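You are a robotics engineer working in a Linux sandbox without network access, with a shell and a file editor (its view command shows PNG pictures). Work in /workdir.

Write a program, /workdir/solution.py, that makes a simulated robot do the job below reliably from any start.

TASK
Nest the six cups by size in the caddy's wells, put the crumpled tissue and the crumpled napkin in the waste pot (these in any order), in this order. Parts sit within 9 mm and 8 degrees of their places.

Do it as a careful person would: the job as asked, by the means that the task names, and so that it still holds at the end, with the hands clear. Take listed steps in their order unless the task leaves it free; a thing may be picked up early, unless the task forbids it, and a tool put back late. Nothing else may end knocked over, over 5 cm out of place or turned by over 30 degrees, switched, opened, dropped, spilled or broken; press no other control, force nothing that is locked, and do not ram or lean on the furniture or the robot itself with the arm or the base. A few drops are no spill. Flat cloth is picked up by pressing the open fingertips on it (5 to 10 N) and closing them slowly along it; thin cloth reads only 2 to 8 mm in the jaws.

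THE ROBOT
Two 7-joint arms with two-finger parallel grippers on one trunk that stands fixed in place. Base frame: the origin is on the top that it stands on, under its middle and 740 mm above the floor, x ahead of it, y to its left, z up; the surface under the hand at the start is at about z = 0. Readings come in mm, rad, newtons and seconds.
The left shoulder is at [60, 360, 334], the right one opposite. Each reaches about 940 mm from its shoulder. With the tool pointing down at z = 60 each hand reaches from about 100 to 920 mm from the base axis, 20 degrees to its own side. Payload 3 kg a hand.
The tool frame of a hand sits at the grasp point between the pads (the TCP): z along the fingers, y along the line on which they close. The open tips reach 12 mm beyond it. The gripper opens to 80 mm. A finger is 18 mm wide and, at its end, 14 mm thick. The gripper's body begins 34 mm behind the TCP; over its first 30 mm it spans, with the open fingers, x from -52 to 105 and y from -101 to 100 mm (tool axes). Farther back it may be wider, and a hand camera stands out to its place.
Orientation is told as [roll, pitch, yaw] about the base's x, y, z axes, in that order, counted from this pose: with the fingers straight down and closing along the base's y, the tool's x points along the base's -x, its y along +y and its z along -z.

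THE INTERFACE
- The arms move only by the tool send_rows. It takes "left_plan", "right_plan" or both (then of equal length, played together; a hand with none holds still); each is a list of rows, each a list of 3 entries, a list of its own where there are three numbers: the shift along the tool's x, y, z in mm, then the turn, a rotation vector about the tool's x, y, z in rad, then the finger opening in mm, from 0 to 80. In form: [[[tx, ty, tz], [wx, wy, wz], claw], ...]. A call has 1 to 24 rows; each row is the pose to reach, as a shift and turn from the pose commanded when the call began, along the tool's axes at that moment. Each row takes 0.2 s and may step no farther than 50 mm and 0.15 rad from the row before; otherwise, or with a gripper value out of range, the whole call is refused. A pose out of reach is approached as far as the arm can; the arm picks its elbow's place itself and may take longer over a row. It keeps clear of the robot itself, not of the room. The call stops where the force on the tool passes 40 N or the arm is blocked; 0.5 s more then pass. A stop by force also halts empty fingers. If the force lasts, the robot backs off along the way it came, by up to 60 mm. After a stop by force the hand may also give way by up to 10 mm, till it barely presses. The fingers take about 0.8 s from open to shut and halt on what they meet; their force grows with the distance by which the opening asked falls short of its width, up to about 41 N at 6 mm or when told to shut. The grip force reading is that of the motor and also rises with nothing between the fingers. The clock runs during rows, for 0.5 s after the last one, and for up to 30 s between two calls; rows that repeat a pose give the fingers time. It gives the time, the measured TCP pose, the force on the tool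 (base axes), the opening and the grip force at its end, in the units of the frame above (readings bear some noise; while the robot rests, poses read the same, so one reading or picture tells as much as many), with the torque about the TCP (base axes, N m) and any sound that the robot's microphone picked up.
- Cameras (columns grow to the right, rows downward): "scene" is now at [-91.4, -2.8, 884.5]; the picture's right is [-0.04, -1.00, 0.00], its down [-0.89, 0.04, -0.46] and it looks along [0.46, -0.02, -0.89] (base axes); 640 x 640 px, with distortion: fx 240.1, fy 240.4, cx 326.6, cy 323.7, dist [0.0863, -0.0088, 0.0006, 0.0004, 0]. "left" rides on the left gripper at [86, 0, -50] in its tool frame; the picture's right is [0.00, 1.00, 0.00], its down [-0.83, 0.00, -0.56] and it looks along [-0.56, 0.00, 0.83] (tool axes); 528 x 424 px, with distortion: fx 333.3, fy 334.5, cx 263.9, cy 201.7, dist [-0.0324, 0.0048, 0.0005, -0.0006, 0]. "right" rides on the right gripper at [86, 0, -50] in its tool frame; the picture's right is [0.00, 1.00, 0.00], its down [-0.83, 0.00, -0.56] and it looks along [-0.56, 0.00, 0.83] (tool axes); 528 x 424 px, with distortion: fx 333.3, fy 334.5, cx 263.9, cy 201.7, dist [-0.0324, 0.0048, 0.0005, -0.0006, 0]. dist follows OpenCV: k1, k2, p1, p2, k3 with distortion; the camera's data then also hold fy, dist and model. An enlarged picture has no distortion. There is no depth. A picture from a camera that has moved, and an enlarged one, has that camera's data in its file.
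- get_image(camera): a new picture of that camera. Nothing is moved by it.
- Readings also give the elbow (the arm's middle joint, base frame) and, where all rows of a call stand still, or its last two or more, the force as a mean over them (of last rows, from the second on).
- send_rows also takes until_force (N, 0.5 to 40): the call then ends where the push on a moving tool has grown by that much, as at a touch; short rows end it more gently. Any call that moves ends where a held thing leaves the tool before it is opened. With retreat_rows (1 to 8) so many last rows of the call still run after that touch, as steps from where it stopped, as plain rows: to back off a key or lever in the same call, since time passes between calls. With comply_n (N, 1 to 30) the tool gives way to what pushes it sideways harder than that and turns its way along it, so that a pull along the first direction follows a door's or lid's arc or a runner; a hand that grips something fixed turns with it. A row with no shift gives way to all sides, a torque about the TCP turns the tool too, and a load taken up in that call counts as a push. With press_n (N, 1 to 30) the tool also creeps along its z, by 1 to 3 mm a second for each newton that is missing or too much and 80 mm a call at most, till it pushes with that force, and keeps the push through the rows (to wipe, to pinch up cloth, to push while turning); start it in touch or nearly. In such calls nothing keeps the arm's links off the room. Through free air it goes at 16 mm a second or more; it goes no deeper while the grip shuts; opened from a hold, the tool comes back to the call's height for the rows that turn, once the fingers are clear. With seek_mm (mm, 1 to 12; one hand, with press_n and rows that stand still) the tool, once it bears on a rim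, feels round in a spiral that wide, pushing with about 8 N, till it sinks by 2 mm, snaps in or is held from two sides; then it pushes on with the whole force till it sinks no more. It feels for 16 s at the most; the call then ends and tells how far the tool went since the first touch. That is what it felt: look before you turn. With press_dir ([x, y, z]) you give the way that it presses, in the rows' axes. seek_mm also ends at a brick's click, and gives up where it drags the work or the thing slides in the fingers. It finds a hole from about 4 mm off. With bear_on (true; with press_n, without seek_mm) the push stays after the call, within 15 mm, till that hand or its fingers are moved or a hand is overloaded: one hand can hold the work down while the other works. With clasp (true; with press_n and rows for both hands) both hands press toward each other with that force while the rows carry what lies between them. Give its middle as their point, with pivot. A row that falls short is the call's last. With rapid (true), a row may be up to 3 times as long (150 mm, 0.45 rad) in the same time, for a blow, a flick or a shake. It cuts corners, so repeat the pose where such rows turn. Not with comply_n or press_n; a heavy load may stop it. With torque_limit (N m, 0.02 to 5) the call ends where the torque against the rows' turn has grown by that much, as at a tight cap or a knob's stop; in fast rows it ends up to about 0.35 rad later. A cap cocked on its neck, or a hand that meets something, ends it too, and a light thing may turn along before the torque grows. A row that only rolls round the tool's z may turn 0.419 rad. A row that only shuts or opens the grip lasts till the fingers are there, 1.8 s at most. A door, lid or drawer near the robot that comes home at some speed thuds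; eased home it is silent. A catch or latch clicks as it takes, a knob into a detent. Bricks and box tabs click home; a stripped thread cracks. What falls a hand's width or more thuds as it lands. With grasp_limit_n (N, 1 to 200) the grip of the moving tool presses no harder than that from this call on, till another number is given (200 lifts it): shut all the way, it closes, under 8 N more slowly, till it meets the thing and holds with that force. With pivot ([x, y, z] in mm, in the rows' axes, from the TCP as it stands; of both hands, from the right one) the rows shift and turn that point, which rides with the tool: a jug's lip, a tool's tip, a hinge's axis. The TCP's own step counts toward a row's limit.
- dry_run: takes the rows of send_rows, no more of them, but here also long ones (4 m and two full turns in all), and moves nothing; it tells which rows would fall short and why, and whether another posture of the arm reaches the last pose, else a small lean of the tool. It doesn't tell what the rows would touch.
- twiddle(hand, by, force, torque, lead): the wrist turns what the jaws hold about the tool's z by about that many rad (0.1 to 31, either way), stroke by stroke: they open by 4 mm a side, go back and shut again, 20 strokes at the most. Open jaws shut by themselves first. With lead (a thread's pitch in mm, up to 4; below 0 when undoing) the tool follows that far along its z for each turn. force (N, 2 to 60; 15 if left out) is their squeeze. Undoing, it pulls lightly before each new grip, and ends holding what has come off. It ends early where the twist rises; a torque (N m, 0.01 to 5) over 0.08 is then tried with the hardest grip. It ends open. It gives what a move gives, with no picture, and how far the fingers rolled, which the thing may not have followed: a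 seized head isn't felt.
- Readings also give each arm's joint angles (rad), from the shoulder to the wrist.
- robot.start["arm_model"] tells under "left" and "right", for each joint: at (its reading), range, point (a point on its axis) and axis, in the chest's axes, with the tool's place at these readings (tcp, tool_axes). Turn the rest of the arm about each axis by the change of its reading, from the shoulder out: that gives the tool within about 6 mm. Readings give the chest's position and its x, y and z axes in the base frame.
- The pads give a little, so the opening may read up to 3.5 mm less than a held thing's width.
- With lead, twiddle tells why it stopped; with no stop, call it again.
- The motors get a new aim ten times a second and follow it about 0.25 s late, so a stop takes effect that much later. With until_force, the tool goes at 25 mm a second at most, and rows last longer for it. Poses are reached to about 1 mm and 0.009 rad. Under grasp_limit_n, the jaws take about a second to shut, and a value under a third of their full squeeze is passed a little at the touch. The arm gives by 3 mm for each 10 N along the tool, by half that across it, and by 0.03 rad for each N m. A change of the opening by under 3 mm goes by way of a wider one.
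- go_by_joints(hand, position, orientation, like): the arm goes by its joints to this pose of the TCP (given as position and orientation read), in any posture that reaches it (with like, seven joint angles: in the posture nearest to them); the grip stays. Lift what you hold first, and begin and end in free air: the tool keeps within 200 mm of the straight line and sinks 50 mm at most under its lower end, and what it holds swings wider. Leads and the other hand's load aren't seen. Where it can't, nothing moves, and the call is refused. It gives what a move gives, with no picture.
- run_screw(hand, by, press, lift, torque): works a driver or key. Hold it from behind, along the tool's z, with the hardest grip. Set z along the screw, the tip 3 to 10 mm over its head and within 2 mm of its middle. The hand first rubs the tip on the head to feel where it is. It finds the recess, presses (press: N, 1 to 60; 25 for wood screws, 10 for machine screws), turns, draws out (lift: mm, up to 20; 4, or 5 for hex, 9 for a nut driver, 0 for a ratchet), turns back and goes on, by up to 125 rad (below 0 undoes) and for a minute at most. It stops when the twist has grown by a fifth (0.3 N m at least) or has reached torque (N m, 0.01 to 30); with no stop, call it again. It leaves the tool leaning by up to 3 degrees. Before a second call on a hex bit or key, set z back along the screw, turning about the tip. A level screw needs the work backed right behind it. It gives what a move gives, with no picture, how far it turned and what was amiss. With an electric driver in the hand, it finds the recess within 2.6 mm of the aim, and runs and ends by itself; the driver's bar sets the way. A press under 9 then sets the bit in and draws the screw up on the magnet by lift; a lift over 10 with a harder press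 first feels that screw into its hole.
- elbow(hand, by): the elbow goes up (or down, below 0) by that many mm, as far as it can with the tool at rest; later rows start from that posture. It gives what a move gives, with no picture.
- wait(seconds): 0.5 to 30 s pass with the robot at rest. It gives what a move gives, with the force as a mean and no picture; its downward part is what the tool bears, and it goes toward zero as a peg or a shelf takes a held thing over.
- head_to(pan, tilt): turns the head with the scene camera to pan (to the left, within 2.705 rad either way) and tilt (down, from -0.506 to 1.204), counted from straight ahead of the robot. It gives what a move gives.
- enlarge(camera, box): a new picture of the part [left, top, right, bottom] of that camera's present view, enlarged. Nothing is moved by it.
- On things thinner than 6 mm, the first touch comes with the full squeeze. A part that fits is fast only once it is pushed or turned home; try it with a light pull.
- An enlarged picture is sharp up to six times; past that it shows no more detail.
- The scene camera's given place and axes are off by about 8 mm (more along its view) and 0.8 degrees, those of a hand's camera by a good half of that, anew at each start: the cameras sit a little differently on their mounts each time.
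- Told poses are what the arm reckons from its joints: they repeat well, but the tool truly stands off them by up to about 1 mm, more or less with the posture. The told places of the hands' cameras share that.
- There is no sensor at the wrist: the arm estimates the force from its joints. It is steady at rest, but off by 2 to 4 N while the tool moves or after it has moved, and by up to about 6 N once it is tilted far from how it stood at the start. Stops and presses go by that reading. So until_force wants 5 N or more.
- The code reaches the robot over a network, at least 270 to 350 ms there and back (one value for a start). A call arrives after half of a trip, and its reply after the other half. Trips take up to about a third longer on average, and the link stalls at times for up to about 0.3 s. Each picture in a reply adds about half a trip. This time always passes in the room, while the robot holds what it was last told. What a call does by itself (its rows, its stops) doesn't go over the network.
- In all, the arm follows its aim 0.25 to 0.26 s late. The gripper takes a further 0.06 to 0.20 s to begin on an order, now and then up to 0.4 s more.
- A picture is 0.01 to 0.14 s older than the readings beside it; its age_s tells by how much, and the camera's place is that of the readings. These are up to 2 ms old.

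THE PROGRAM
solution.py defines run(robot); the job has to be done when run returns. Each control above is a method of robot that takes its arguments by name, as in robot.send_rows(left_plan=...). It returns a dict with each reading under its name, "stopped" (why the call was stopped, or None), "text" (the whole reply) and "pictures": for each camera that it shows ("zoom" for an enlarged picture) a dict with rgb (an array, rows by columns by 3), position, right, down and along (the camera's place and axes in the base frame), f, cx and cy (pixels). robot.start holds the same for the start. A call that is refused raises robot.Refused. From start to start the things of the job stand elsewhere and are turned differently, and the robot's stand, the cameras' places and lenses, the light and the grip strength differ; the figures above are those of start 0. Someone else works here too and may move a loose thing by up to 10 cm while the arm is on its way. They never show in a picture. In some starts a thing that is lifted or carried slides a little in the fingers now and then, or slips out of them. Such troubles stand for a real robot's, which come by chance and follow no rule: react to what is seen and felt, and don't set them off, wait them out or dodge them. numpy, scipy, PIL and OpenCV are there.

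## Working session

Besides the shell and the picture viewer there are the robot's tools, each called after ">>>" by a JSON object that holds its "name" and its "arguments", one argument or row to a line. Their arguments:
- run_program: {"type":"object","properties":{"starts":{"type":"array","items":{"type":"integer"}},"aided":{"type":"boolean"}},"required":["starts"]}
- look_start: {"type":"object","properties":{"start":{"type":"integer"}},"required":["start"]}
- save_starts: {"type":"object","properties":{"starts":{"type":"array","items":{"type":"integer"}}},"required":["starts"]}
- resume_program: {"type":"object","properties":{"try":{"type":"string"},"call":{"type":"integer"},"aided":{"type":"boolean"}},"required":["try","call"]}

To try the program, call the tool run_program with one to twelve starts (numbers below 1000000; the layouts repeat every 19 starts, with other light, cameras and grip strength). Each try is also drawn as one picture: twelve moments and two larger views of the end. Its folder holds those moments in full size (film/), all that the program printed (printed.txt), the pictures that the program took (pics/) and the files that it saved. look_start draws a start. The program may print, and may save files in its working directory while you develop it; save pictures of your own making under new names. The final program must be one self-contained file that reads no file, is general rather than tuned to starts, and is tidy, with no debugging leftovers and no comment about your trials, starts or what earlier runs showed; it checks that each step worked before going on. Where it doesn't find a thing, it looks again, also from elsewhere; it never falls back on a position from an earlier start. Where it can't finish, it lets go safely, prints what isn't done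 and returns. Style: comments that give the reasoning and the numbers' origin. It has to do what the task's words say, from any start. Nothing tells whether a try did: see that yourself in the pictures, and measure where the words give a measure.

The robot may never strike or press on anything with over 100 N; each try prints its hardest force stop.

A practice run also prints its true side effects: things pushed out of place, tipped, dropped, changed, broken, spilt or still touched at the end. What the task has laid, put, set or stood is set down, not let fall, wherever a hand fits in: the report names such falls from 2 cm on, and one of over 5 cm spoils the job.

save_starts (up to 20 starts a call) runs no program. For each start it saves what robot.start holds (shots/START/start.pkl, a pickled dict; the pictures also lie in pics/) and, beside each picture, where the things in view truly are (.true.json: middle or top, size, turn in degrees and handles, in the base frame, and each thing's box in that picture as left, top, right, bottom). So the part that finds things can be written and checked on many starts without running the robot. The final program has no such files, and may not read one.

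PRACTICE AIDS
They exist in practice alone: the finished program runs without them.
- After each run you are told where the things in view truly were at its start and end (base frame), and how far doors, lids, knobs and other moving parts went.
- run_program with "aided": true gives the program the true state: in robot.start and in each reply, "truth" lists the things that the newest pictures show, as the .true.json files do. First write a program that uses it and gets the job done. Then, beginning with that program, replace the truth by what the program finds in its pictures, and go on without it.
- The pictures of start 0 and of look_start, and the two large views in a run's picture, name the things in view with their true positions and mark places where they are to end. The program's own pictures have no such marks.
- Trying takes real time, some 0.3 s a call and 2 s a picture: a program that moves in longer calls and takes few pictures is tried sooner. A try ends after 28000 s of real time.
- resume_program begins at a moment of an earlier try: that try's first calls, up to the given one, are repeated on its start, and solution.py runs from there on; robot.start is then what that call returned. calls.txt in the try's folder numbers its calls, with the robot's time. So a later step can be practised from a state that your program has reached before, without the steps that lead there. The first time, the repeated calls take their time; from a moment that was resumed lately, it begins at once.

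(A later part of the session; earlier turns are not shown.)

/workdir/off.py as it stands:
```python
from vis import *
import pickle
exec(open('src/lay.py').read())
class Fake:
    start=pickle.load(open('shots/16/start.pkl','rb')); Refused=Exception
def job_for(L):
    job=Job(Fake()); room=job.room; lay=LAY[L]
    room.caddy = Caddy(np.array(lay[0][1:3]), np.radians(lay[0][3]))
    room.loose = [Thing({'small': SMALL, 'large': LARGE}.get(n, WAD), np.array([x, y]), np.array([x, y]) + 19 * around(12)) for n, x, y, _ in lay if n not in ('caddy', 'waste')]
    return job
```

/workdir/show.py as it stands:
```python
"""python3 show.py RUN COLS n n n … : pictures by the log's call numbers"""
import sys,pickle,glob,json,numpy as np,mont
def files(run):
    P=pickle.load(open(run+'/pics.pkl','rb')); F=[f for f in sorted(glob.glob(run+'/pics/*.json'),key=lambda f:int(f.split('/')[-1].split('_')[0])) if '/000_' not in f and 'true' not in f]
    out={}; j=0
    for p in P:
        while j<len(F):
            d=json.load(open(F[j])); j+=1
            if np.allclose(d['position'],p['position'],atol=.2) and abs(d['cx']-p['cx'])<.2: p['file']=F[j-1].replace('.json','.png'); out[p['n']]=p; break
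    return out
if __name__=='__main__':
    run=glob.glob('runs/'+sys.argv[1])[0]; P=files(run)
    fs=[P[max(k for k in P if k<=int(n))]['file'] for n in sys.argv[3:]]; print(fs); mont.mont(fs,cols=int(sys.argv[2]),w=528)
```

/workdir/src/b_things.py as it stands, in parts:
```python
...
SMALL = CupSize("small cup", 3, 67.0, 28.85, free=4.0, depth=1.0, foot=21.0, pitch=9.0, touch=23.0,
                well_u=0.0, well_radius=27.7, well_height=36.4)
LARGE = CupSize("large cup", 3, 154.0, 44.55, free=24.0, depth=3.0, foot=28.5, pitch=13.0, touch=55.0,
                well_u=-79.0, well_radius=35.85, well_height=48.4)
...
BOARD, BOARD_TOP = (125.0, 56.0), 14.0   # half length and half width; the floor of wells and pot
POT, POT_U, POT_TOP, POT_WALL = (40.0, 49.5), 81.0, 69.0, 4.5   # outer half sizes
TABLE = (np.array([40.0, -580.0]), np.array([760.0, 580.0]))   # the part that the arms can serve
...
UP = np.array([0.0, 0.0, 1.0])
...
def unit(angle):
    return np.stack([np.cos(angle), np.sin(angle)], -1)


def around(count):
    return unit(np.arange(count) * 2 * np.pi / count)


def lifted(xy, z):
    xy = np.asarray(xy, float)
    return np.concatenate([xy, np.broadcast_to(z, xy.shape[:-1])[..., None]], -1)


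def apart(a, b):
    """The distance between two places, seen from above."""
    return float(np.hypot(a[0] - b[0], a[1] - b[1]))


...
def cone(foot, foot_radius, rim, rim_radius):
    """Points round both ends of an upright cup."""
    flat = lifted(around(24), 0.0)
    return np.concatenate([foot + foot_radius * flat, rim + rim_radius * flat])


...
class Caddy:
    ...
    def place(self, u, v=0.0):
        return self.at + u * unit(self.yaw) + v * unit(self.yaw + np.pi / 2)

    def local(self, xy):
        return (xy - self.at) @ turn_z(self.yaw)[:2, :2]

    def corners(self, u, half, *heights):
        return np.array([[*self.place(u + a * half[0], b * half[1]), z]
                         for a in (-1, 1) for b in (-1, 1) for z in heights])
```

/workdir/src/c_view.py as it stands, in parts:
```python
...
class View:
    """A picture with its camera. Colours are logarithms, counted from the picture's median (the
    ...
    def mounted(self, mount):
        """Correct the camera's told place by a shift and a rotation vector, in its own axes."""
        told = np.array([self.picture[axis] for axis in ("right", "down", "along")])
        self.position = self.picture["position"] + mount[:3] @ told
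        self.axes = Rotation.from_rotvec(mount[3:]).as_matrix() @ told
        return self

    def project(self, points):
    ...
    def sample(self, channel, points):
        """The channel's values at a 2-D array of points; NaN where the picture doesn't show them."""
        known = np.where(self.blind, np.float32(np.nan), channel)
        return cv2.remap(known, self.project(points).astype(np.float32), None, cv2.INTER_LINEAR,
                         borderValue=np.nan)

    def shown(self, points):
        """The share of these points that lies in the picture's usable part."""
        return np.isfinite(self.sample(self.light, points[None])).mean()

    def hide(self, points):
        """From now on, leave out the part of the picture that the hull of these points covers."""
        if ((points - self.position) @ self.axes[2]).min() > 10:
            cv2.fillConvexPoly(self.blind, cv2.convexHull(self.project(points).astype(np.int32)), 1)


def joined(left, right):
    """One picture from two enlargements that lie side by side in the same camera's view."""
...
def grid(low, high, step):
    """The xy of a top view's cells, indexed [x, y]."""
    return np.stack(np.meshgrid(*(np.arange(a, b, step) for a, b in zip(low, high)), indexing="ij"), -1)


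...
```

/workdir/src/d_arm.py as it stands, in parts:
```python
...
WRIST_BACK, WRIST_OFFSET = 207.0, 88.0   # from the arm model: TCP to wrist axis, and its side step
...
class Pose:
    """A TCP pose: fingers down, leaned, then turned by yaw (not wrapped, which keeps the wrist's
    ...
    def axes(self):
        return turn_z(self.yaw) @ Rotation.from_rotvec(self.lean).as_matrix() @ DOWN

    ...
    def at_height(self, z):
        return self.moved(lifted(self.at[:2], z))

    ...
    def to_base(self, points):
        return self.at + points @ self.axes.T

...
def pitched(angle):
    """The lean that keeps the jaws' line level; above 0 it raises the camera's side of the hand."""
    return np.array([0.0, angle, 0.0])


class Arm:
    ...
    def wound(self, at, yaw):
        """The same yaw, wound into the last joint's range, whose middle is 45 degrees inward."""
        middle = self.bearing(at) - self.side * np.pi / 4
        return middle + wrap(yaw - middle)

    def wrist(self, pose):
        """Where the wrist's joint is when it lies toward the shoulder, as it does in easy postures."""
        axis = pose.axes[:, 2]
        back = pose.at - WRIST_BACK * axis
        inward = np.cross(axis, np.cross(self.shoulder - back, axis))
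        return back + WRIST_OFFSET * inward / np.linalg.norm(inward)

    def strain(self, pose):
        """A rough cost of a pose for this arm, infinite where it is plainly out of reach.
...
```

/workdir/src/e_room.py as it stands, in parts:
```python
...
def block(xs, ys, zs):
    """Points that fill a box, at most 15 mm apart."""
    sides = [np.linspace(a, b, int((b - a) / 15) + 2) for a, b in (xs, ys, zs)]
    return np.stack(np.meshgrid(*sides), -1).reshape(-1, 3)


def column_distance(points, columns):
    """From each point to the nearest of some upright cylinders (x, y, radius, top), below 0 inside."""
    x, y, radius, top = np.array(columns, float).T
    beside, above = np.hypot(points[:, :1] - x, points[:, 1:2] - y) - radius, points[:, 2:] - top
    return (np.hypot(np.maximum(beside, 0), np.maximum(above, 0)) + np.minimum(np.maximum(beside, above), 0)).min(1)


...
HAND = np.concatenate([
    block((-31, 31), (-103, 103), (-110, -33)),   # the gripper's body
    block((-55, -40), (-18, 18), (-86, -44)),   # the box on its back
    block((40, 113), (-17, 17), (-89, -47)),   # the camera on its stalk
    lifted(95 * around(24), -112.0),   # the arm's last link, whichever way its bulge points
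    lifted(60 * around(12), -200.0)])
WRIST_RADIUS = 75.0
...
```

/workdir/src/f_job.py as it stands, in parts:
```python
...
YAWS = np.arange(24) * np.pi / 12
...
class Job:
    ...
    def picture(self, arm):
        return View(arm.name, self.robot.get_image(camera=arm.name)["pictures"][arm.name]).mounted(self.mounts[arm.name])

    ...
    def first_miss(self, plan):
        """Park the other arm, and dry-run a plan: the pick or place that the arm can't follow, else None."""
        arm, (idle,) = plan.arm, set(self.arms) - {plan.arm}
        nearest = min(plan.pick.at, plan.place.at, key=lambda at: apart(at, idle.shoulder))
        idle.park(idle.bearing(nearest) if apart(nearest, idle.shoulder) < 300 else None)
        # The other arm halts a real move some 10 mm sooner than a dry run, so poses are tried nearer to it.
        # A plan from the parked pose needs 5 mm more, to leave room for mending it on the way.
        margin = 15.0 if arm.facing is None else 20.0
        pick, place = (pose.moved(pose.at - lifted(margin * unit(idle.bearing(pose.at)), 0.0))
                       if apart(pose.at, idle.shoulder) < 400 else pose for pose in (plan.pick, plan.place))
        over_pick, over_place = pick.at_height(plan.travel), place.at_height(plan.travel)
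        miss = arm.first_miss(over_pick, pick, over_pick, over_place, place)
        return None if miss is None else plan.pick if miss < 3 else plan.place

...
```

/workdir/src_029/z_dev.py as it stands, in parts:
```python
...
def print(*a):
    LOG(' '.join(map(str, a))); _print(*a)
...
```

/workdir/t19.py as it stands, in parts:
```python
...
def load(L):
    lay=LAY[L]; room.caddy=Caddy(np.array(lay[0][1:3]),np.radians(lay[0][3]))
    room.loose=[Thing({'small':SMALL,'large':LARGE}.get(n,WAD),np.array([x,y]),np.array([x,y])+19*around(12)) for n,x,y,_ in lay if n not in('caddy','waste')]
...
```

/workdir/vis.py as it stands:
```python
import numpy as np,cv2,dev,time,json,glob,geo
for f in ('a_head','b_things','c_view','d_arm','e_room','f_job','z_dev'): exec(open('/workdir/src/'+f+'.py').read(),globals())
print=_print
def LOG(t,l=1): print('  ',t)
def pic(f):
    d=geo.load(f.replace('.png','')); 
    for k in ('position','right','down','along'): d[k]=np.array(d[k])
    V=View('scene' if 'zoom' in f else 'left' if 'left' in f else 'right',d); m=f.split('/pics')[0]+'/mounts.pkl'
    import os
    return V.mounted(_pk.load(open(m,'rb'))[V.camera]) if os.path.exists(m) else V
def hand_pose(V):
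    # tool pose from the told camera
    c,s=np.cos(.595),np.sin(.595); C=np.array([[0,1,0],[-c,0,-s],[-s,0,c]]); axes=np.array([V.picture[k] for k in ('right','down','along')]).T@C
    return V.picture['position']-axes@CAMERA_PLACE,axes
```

>>> {"name": "run_program", "arguments": {
  "starts": [0,3,6,9],
  "aided": true
}}

```text
start 0: the program ran to its end; ended at 80 s after 146 calls; force stops 0; side effects: none; picture: runs/033_start0/film.png
truly, at the start (base frame, mm): cup caddy middle [268.0, 17.0, 35.0], turned -105.0 degrees; small used cup middle [232.0, -232.0, 34.0], turned 120.0 degrees; small used cup middle [483.0, 203.0, 34.0], turned -9.0 degrees; small used cup middle [417.0, -82.0, 34.0], turned -69.0 degrees; large used cup middle [273.0, 249.0, 78.0], turned 168.0 degrees; large used cup middle [445.0, 329.0, 78.0], turned 38.0 degrees; large used cup middle [427.0, -258.0, 78.0], turned -11.0 degrees; crumpled tissue middle [282.0, -323.0, 14.0], turned 74.0 degrees; waste pot top [247.0, -61.0, 14.0], turned -105.0 degrees; crumpled napkin middle [263.0, 416.0, 12.0], turned -51.0 degrees
truly, at the end (base frame, mm): cup caddy middle [268.0, 17.0, 35.0], turned -105.0 degrees; small used cup middle [232.0, -232.0, 34.0], turned 120.0 degrees; small used cup middle [483.0, 203.0, 34.0], turned -9.0 degrees; small used cup middle [417.0, -82.0, 34.0], turned -69.0 degrees; large used cup middle [273.0, 249.0, 78.0], turned 168.0 degrees; large used cup middle [445.0, 329.0, 78.0], turned 38.0 degrees; large used cup middle [427.0, -258.0, 78.0], turned -11.0 degrees; crumpled tissue middle [282.0, -323.0, 14.0], turned 74.0 degrees; waste pot top [247.0, -61.0, 14.0], turned -105.0 degrees; crumpled napkin middle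 [263.0, 416.0, 12.0], turned -51.0 degrees

start 3: the program ran to its end; ended at 75 s after 147 calls; force stops 0; side effects: none; picture: runs/033_start3/film.png
truly, at the start (base frame, mm): cup caddy middle [278.0, -61.0, 35.0], turned -103.0 degrees; small used cup middle [356.0, -318.0, 34.0], turned 103.0 degrees; small used cup middle [419.0, -111.0, 34.0], turned 69.0 degrees; small used cup middle [525.0, -75.0, 34.0], turned -83.0 degrees; large used cup middle [130.0, 159.0, 78.0], turned -41.0 degrees; large used cup middle [473.0, 106.0, 78.0], turned -110.0 degrees; large used cup middle [502.0, -288.0, 78.0], turned -4.0 degrees; crumpled tissue middle [263.0, -433.0, 14.0], turned 112.0 degrees; waste pot top [260.0, -140.0, 14.0], turned -103.0 degrees; crumpled napkin middle [401.0, 310.0, 12.0], turned 35.0 degrees
truly, at the end (base frame, mm): cup caddy middle [278.0, -61.0, 35.0], turned -103.0 degrees; small used cup middle [356.0, -318.0, 34.0], turned 103.0 degrees; small used cup middle [419.0, -111.0, 34.0], turned 69.0 degrees; small used cup middle [525.0, -75.0, 34.0], turned -83.0 degrees; large used cup middle [130.0, 159.0, 78.0], turned -41.0 degrees; large used cup middle [473.0, 106.0, 78.0], turned -110.0 degrees; large used cup middle [502.0, -288.0, 78.0], turned -4.0 degrees; crumpled tissue middle [263.0, -433.0, 14.0], turned 112.0 degrees; waste pot top [260.0, -140.0, 14.0], turned -103.0 degrees; crumpled napkin middle [401.0, 310.0, 12.0], turned 35.0 degrees

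start 6: the program ran to its end; ended at 68 s after 143 calls; force stops 0; side effects: none; picture: runs/033_start6/film.png
truly, at the start (base frame, mm): cup caddy middle [321.0, -12.0, 35.0], turned 64.0 degrees; small used cup middle [122.0, -90.0, 34.0], turned 176.0 degrees; small used cup middle [513.0, 49.0, 34.0], turned -127.0 degrees; small used cup middle [486.0, -134.0, 34.0], turned 34.0 degrees; large used cup middle [106.0, 141.0, 78.0], turned -134.0 degrees; large used cup middle [577.0, 172.0, 78.0], turned 170.0 degrees; large used cup middle [332.0, -246.0, 78.0], turned 146.0 degrees; crumpled tissue middle [456.0, -302.0, 14.0], turned 78.0 degrees; waste pot top [357.0, 61.0, 14.0], turned 64.0 degrees; crumpled napkin middle [314.0, 346.0, 12.0], turned -117.0 degrees
truly, at the end (base frame, mm): cup caddy middle [321.0, -12.0, 35.0], turned 64.0 degrees; small used cup middle [122.0, -90.0, 34.0], turned 176.0 degrees; small used cup middle [513.0, 49.0, 34.0], turned -127.0 degrees; small used cup middle [486.0, -134.0, 34.0], turned 34.0 degrees; large used cup middle [106.0, 141.0, 78.0], turned -134.0 degrees; large used cup middle [577.0, 172.0, 78.0], turned 170.0 degrees; large used cup middle [332.0, -246.0, 78.0], turned 146.0 degrees; waste pot top [357.0, 61.0, 14.0], turned 64.0 degrees; crumpled napkin middle [314.0, 346.0, 12.0], turned -117.0 degrees

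start 9: the program ran to its end; ended at 75 s after 146 calls; force stops 0; side effects: none; picture: runs/033_start9/film.png
truly, at the start (base frame, mm): cup caddy middle [227.0, -39.0, 35.0], turned -94.0 degrees; small used cup middle [246.0, -251.0, 34.0], turned 82.0 degrees; small used cup middle [599.0, 18.0, 34.0], turned -10.0 degrees; small used cup middle [395.0, -7.0, 34.0], turned -177.0 degrees; large used cup middle [331.0, 190.0, 78.0], turned 168.0 degrees; large used cup middle [516.0, 264.0, 78.0], turned 152.0 degrees; large used cup middle [417.0, -206.0, 78.0], turned -99.0 degrees; crumpled tissue middle [378.0, -348.0, 14.0], turned 72.0 degrees; waste pot top [222.0, -119.0, 14.0], turned -94.0 degrees; crumpled napkin middle [366.0, 322.0, 12.0], turned 118.0 degrees
truly, at the end (base frame, mm): cup caddy middle [227.0, -39.0, 35.0], turned -94.0 degrees; small used cup middle [246.0, -251.0, 34.0], turned 82.0 degrees; small used cup middle [599.0, 18.0, 34.0], turned -10.0 degrees; small used cup middle [395.0, -7.0, 34.0], turned -177.0 degrees; large used cup middle [331.0, 190.0, 78.0], turned 168.0 degrees; large used cup middle [516.0, 264.0, 78.0], turned 152.0 degrees; large used cup middle [417.0, -206.0, 78.0], turned -99.0 degrees; crumpled tissue middle [378.0, -348.0, 14.0], turned 72.0 degrees; waste pot top [222.0, -119.0, 14.0], turned -94.0 degrees; crumpled napkin middle [366.0, 322.0, 12.0], turned 118.0 degrees
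```

```bash
cd /workdir; cat runs/033_*/log.txt | grep " dry " | sed -e 's/.*(row [0-9]*: //' -e 's/;.*//' | sort | uniq -c; cat > t29.py <<'E'
from off import *
job=job_for(0); A={a.name:a for a in job.arms}
D=sum((pickle.load(open(f,'rb')) for f in glob.glob('runs/033*/dry.pkl')),[])
why=[]
for f in glob.glob('runs/033*/dry.pkl'):
    last=''
    for l in open(f.replace('dry.pkl','log.txt')):
        if ' dry ' in l: last=l
        elif ' S (' in l: why.append('other' if 'other arm' in last else 'else' if last else ''); last=''
X=[];Y=[]
for (name,at,yaw,lean,travel,m,s1,s2),w in zip(D,why):
    if w=='else': continue
    arm=A[name]; idle=[a for a in job.arms if a is not arm][0]; p=Pose(at,yaw,pitched(lean)); back=p.at-WRIST_BACK*p.axes[:,2]
    d=lambda P: np.linalg.norm(np.atleast_2d(P)[:,:2]-idle.shoulder[:2],axis=1).min()
    body=block((-31, 31), (-103, 103), (-110, -33)); cam=block((40, 113), (-17, 17), (-89, -47))
    X.append([d(p.at),d(back),d(arm.wrist(p)),d(p.to_base(body)),d(p.to_base(cam)),d(p.to_base(HAND)),d(p.to_base(np.array([[0,0,-112.]]))),travel]); Y.append(m is None)
X=np.array(X);Y=np.array(Y); print(len(Y),Y.mean())
names='tcp back wrist body cam hand link travel'.split()
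for i,n in enumerate(names):
    ts=np.arange(0,300,2); acc=[((X[:,i]>t)==Y).mean() for t in ts]; print(n,ts[np.argmax(acc)],round(max(acc),3))
import itertools
best=[]
for i,j,k in itertools.combinations(range(7),3):
    for a in range(60,230,6):
      for b in range(60,230,6):
        M=(X[:,i]>a)&(X[:,j]>b)
        acc=((M[:,None]&(X[:,k,None]>np.arange(60,230,6)))==Y[:,None]).mean(0); best.append((acc.max().round(3),names[i],a,names[j],b,names[k],60+6*acc.argmax()))
best.sort(reverse=True); seen=set()
for b in best:
    if (b[1],b[3],b[5]) not in seen: seen.add((b[1],b[3],b[5])); print(b)
    if len(seen)>6: break
import matplotlib; matplotlib.use('Agg'); import matplotlib.pyplot as plt
f,ax=plt.subplots(1,2,figsize=(13,6))
for a,t in zip(ax,(250,332)):
    m=X[:,7]==t; a.scatter(X[m,2],X[m,5],c=np.where(Y[m],'g','r'),s=12); a.set_xlabel('wrist'); a.set_ylabel('hand'); a.grid()
plt.savefig('m.png')
E
python3 t29.py
```

```text
      2 joint 1, 7 at its end (1 is at the shoulder)
    193 the arm would meet the other arm
     12 the arm would meet the robot's body
514 0.6245136186770428
tcp 216 0.73
back 208 0.862
wrist 210 0.821
body 120 0.796
cam 96 0.654
hand 108 0.856
link 210 0.868
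travel 0 0.625
(np.float64(0.905), 'back', 186, 'wrist', 210, 'link', np.int64(204))
(np.float64(0.905), 'back', 180, 'wrist', 210, 'hand', np.int64(96))
(np.float64(0.901), 'wrist', 210, 'cam', 96, 'link', np.int64(204))
(np.float64(0.901), 'back', 180, 'wrist', 210, 'body', np.int64(102))
(np.float64(0.899), 'wrist', 210, 'hand', 90, 'link', np.int64(204))
(np.float64(0.899), 'wrist', 210, 'body', 114, 'hand', np.int64(96))
(np.float64(0.899), 'wrist', 210, 'body', 84, 'link', np.int64(204))Traceback (most recent call last):
  File "/workdir/t29.py", line 32, in <module>
    import matplotlib; matplotlib.use('Agg'); import matplotlib.pyplot as plt
    ^^^^^^^^^^^^^^^^^
ModuleNotFoundError: No module named 'matplotlib'
```

```bash
cd /workdir && cat > t30.py <<'E'
exec(open('t29.py').read().split("names=")[0])
c=np.minimum(X[:,2],X[:,6])
for a in range(120,290,10):
    m=(c>=a)&(c<a+10); print(a,m.sum(),Y[m].mean().round(2) if m.any() else '', end=' | ')
print()
m=(c>215)&~Y; print(np.round(X[m]))
room=job.room; left,right=job.arms
def ok(arm,at,travel,leans):
    idle=left if arm is right else right
    for lean in leans:
        for yaw in YAWS:
            p=Pose(at,arm.wound(at,yaw),pitched(lean))
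            if max(arm.strain(p),arm.strain(p.at_height(travel)))>4.1: continue
            own = column_distance(np.vstack([p.to_base(HAND), arm.wrist(p)]), room.own)
            if min(own[:-1].min(), own[-1] - WRIST_RADIUS)<0: continue
            if min(apart(arm.wrist(p),idle.shoulder),apart(p.to_base(np.array([0,0,-112.])),idle.shoulder))<228: continue
            return True
for name,z,travel in (('wad',21,250),('small',66,250),('large',151,332)):
  for leans in ((0,.15,.3,-.18),(.43,.55),(.7,)):
    s=''
    for b in (-.5,0,.5,1,1.4):
        for arm in (right,left):
            r=next((r for r in range(110,320,8) if ok(arm,lifted(right.shoulder[:2]+r*unit(b),float(z)),travel,leans)),999); s+=' %3d'%r
        s+=' |'
    print(name,leans[-1],s)
E
python3 t30.py
```

```text
514 0.6245136186770428
120 0  | 130 7 0.0 | 140 14 0.0 | 150 13 0.0 | 160 19 0.05 | 170 25 0.08 | 180 54 0.06 | 190 33 0.27 | 200 38 0.47 | 210 39 0.72 | 220 33 0.79 | 230 46 0.91 | 240 34 0.97 | 250 37 1.0 | 260 23 1.0 | 270 22 1.0 | 280 24 1.0 | 
[[271. 241. 220. 182. 165. 161. 254. 250.]
 [199. 250. 331.  96. 181.  96. 218. 250.]
 [226. 226. 292. 120. 231. 120. 226. 332.]
 [277. 191. 254. 203. 276. 140. 231. 250.]
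 [158. 282. 327. 135. 102. 102. 224. 250.]
 [233. 233. 302. 130. 216. 130. 233. 250.]
 [224. 222. 289. 119. 206. 119. 222. 250.]
 [233. 216. 294. 114. 217. 114. 220. 250.]
 [224. 248. 321. 120. 197. 120. 235. 250.]
 [224. 224. 278. 160. 127. 127. 224. 332.]
 [280. 174. 249. 192. 265. 128. 222. 250.]
 [225. 253. 296. 179. 125. 125. 240. 250.]
 [266. 193. 278. 139. 245. 134. 223. 250.]
 [251. 256. 296. 142. 230. 142. 245. 332.]
 [217. 217. 297. 114. 207. 114. 217. 250.]
 [232. 216. 248. 117. 187. 117. 223. 250.]]
wad -0.18  190 999 | 190 198 | 190 198 | 190 206 | 190 214 |
wad 0.55  150 999 | 150 174 | 150 174 | 150 182 | 150 198 |
wad 0.7  126 999 | 134 158 | 126 158 | 126 166 | 134 190 |
small -0.18  206 999 | 206 198 | 206 198 | 206 206 | 206 214 |
small 0.55  150 999 | 150 174 | 150 174 | 150 182 | 150 198 |
small 0.7  126 182 | 126 158 | 126 158 | 126 166 | 126 190 |
large -0.18  206 999 | 206 198 | 206 198 | 206 206 | 214 214 |
large 0.55  158 999 | 158 174 | 158 174 | 158 182 | 158 198 |
large 0.7  126 999 | 126 158 | 126 158 | 126 166 | 126 190 |
```

```bash
cd /workdir && grep -n "survey" runs/031_start98/log.txt | cut -c1-200 | tail -6; sed -n '/^ 539.8/,/^ 686/p' runs/031_start98/log.txt | grep -v "score" | cut -c1-150 | grep -v searching; python3 show.py 031_start98 3 265 300 303 306 309 346
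```

```text
77: 230.5 #120 survey caddy [279. -61.] -103 err (([1., 0.]), (-0.4)) l[129 159]e1 l[473 106]e1 l[ 503 -288]e1 p[400 310]e2 p[ 267 -434]e4
100: 276.3 #146 survey caddy [279. -61.] -103 err (([1., 0.]), (-0.4)) l[473 107]e2 l[129 160]e1 p[400 310]e2 p[ 267 -434]e4
122: 329.8 #173 survey caddy [279. -61.] -103 err (([1., 0.]), (-0.4)) l[129 159]e1 p[400 310]e1
159: 452.9 #237 survey caddy [279. -61.] -103 err (([1., 0.]), (-0.4)) p[402 310]e1
186: 597.0 #313 survey caddy [279. -61.] -103 err (([1., 0.]), (-0.4))
200: 668.7 #347 survey caddy [279. -61.] -103 err (([1., 0.]), (-0.4)) p[ 264 -438]e5
 597.0 #313 survey caddy [279. -61.] -103 err (([1., 0.]), (-0.4))
 597.0 #313 Setback: no further paper wad is to be seen.
 606.1 #318 stack off [-0.3  1.9] rim over [22.1 13.1  4.1]
 606.1 #318 recount small cup 3
 616.0 #323 stack off [-0.8  1.1] rim over [25. 12. -1.]
 616.0 #323 recount large cup 3
 668.7 #347 survey caddy [279. -61.] -103 err (([1., 0.]), (-0.4)) p[ 264 -438]e5
 670.2 #349 dry left of 11: left hand would fall short: row 6, 7, 8, 9, 10, 11 (row 6: the arm would meet the other arm; short by 96.0 mm and 0.436 ra
 670.2 #350 plan right paper wad at [ 264. -438.] cost 11.4 pick yaw -0.26 lean 0.45 room 37 place yaw 1.34 lean [-0.  -0.2] z 57 room 10 refusals 1 s
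 674.2 #352 seen paper wad [ 264.  -435.5] err [ 1.  -2.5]
 674.2 #353 plan right paper wad at [ 264. -436.] cost 12.6 pick yaw -0.79 lean 0.45 room 37 place yaw 1.34 lean [-0.  -0.2] z 57 room 10 refusals 0 s
 680.3 #356 seen paper wad [ 265.  -434.5] err [ 2.  -1.5]
 686.3 #359 wad gap 32.9
['runs/031_start98/pics/304_left.png', 'runs/031_start98/pics/344_right.png', 'runs/031_start98/pics/347_right.png', 'runs/031_start98/pics/350_right.png', 'runs/031_start98/pics/354_right.png', 'runs/031_start98/pics/393_right.png']
```

View /workdir/m.png

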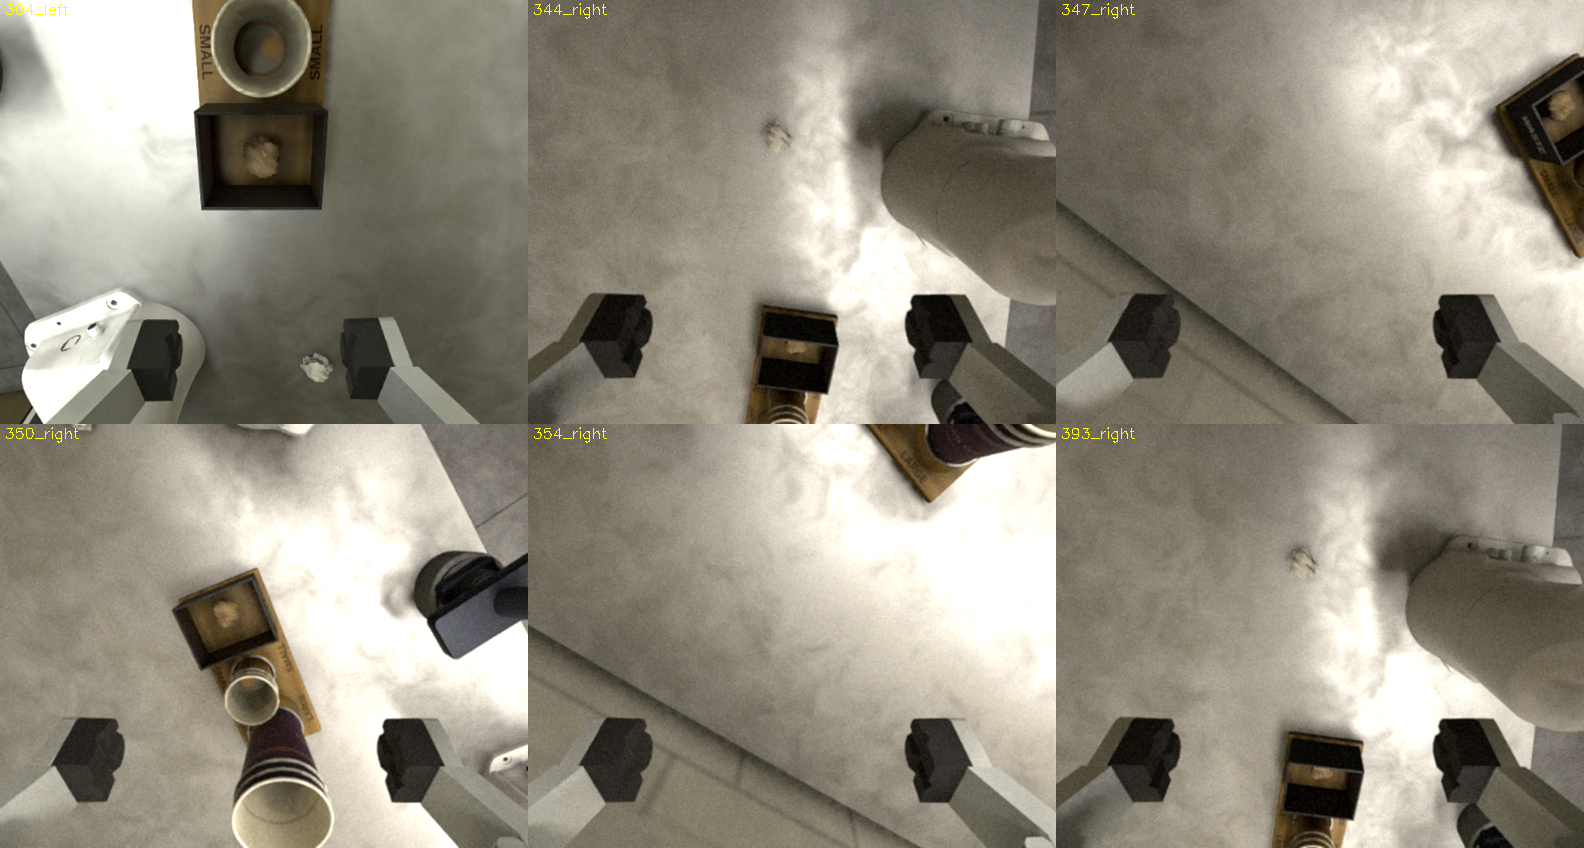

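```bash
cd /workdir && cat > t31.py <<'E'
from off import *
import show,sys
from multiprocessing import Pool
def crisp(view,cells,z=13):
    crispness = 0
    for channel, weight in ((view.light, 1.0), (view.warm, 0.5)):
        top = view.sample(cv2.GaussianBlur(channel, (0, 0), 0.8), lifted(cells, z))
        top = cv2.GaussianBlur(top, (5, 5), 0.8)
        crispness = crispness + weight * np.hypot(*np.gradient(top - cv2.GaussianBlur(top, (9, 9), 2.5)))
    return crispness
def wads(crispness,cells,k):
    seen = np.isfinite(crispness); grain = np.median(crispness[seen])
    marked = np.uint8(np.nan_to_num(crispness) > k*max(0.008, 3.5 * grain))
    small, wide = (cv2.getStructuringElement(cv2.MORPH_ELLIPSE, (mm, mm)) for mm in (7, 15))
    solid = binary_fill_holes(cv2.morphologyEx(marked, cv2.MORPH_CLOSE, small))
    m=cv2.morphologyEx(np.uint8(solid), cv2.MORPH_OPEN, wide); out=[]
    for line in cv2.findContours(m, cv2.RETR_EXTERNAL, cv2.CHAIN_APPROX_NONE)[0]:
        outline = cells[line[:, 0, 1], line[:, 0, 0]]; widths = np.ptp(outline @ around(24).T, axis=0)
        if widths.min() > 27 and widths.max() < 64 and cv2.contourArea(line) > 0.62 * widths.min() * widths.max():
            at=(outline.min(0) + outline.max(0)) / 2
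            if (TABLE[0] < at).all() and (at < TABLE[1]).all(): out.append(at)
    return out
KS=(.55,.65,.8,1,1.4)
def one(run):
    P=list(show.files(run).values()); job=job_for(0); room=job.room; res=[]; known={}
    for i,p in enumerate(P):
        for name in set(o['name'] for o in p['truth'] or []): known[name]=[o for o in p['truth'] if o['name']==name] if 'cup' not in name or 'caddy' in name else known.get(name,[])
        if 'head_view' in p['tags']:
            if not(i and 'head_view' in P[i-1]['tags'] and P[i-1]['n']==p['n']-1): continue
            a,b=pic(P[i-1]['file']),pic(p['file']); V=View('scene',joined(a.picture,b.picture)).mounted(pickle.load(open(run+'/mounts.pkl','rb'))['scene']); T=P[i-1]['truth']+p['truth']
        elif 'look_from' in p['tags'] and 'recount' not in p['tags']:
            V=pic(p['file']); at,axes=hand_pose(V); T=p['truth']
            for side in (-1,1): V.hide(at+np.array([[x, side * (40 + y), z] for x in (-13, 13) for y, z in ((-2, 15), (17, 15), (-2, -34), (32, -34))])@axes.T)
        else: continue
        if 'cup caddy' not in known: continue
        o=known['cup caddy'][0]; C=Caddy(np.array(o['centre'][:2]),np.radians(o['yaw']))
        V.hide(C.corners(0, np.add(BOARD, 4), 0, BOARD_TOP)); V.hide(C.corners(POT_U, np.add(POT, 4), 0, POT_TOP + 2))
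        for s in (SMALL,LARGE): w=C.place(s.well_u); V.hide(cone(lifted(w,14),s.well_radius+4,lifted(w,s.well_height+2),s.well_radius+6))
        for o in T:
            if 'used cup' in o['name']:
                s=SMALL if 'small' in o['name'] else LARGE; c=np.array(o['centre']); V.hide(cone(c-UP*s.height/2,s.foot+4,c+UP*(s.height/2+1),s.radius+5))
        cells=grid(TABLE[0]-40,TABLE[1]+40,1.0); cr=crisp(V,cells)
        found=[[a for a in wads(cr,cells,k) if all(apart(a, c) > c[2] + 15 for c in room.own)] for k in KS]
        true=[(n[9],np.array(known[n][0]['centre'])) for n in known if 'crumpled' in n]
        for o in {o['name']:o for o in T if 'crumpled' in o['name']}.values():
            c=np.array(o['centre'])
            if abs(C.local(c[:2])-[81,0]).max()>50 and V.shown(lifted(c[:2]+26*around(8),13.))==1:
                res.append(('T',V.camera=='scene',o['name'][9],[min([apart(a,c) for a in f],default=99) for f in found],p['file']))
        for k,f in zip(KS,found):
            for a in f:
                if all(apart(a,c)>20 for _,c in true): res.append(('F',V.camera=='scene',k,a,p['file']))
    return res
if __name__=='__main__':
    R=sum(Pool(6).map(one,sorted(glob.glob('runs/029*')+glob.glob('runs/031*')+glob.glob('runs/021*'))),[]); pickle.dump(R,open('t31.pkl','wb'))
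    for sc in (True,False):
        for n in 'tn':
            E=np.array([r[3] for r in R if r[0]=='T' and r[1]==sc and r[2]==n]); print('head' if sc else 'hand',n,len(E),(E<12).mean(0).round(2),'any',(E<12).any(1).mean().round(2),'.8|1',(E[:,2:4]<12).any(1).mean().round(2),'.65+',(E[:,1:]<12).any(1).mean().round(2))
        print(' false',[sum(r[0]=='F' and r[1]==sc and r[2]==k for r in R) for k in KS])
E
nproc; time timeout 560 python3 t31.py
```

```text
2
head t 185 [0.1  0.72 0.86 0.93 0.93] any 0.94 .8|1 0.94 .65+ 0.94
head n 167 [0.92 1.   1.   1.   0.96] any 1.0 .8|1 1.0 .65+ 1.0
 false [128, 54, 15, 4, 0]
hand t 75 [0.45 0.73 0.95 0.85 0.68] any 1.0 .8|1 0.96 .65+ 1.0
hand n 54 [0.83 0.91 0.93 0.89 0.89] any 0.96 .8|1 0.93 .65+ 0.96
 false [106, 56, 11, 3, 1]
real	1m47.762s
user	3m2.639s
sys	0m14.632s
```

```bash
cd /workdir && cat > t32.py <<'E'
from vis import *
import pickle
R=pickle.load(open('t31.pkl','rb')); tiles=[]
for r in R:
    if r[0]=='F' and r[2]>=0.8:
        print(r[2],r[3],r[4][5:].replace('/pics',''))
        f=r[4]; V=pic(f); px=V.project(lifted(r[3],13.))
        if px[0]<0:
            fs=sorted(glob.glob(f.split('/pics')[0]+'/pics/*zoom.png')); V=pic(fs[fs.index(f)-1]); px=V.project(lifted(r[3],13.))
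        t=cv2.resize(cv2.getRectSubPix(V.picture['rgb'],(80,80),(float(px[0]),float(px[1]))),(160,160)); cv2.putText(t,str(r[2]),(2,14),0,.5,(255,255,0)); tiles.append(t)
while len(tiles)%9: tiles.append(tiles[0]*0)
cv2.imwrite('m.png',np.vstack([np.hstack(tiles[i:i+9]) for i in range(0,len(tiles),9)])[...,::-1])
E
python3 t32.py | awk '{print $1,$2,$3,$4,$5}' | paste - - | cut -c1-150
```

```text
0.8 [ 145.5 -568. ]	0.8 [ 125.5 -568. ]
0.8 [ 399.5 -302. ]	0.8 [ 528. -145.] 029_start1/037_right.png
0.8 [ 376. -255.] 029_start1/037_right.png	0.8 [297. 304.] 029_start1/037_right.png 
1 [296.5 305. ] 029_start1/037_right.png	1.4 [296.5 305.5] 029_start1/037_right.png 
0.8 [219. 162.] 029_start12/012_left.png 	0.8 [ 128.5 -577.5] 029_start12/239_zoom.png
0.8 [ 137. -576.5] 029_start12/336_zoom.png	0.8 [101.5 530. ] 029_start12/336_zoom.png
1 [ 138. -576.] 029_start12/336_zoom.png	0.8 [ 138. -578.5] 029_start12/366_zoom.png
0.8 [ 137.5 -579.5] 029_start12/422_zoom.png	0.8 [103.5 533. ] 029_start12/422_zoom.png
1 [ 138. -576.] 029_start12/422_zoom.png	0.8 [ 137.5 -577. ]
0.8 [ 137. -578.] 029_start12/644_zoom.png	1 [ 137.5 -576. ]
0.8 [ 139.5 -576. ]	1 [ 140.5 -576. ]
0.8 [ 85.5 534. ]	0.8 [ 420.5 -259. ]
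0.8 [296. 296.] 031_start96/037_right.png 	0.8 [172. 111.] 031_start98/010_left.png 
1 [172. 111.] 031_start98/010_left.png 	0.8 [164.5 113.5] 031_start98/018_left.png 
1 [163.5 109.5] 031_start98/018_left.png 	0.8 [196.5 62.5] 031_start99/011_left.png 
0.8 [ 311. -291.5] 031_start99/041_right.png	0.8 [ 147. -570.5] 031_start99/225_zoom.png
0.8 [ 143.5 -570.5] 031_start99/254_zoom.png	0.8 [ 141. -570.] 031_start99/297_zoom.png
```

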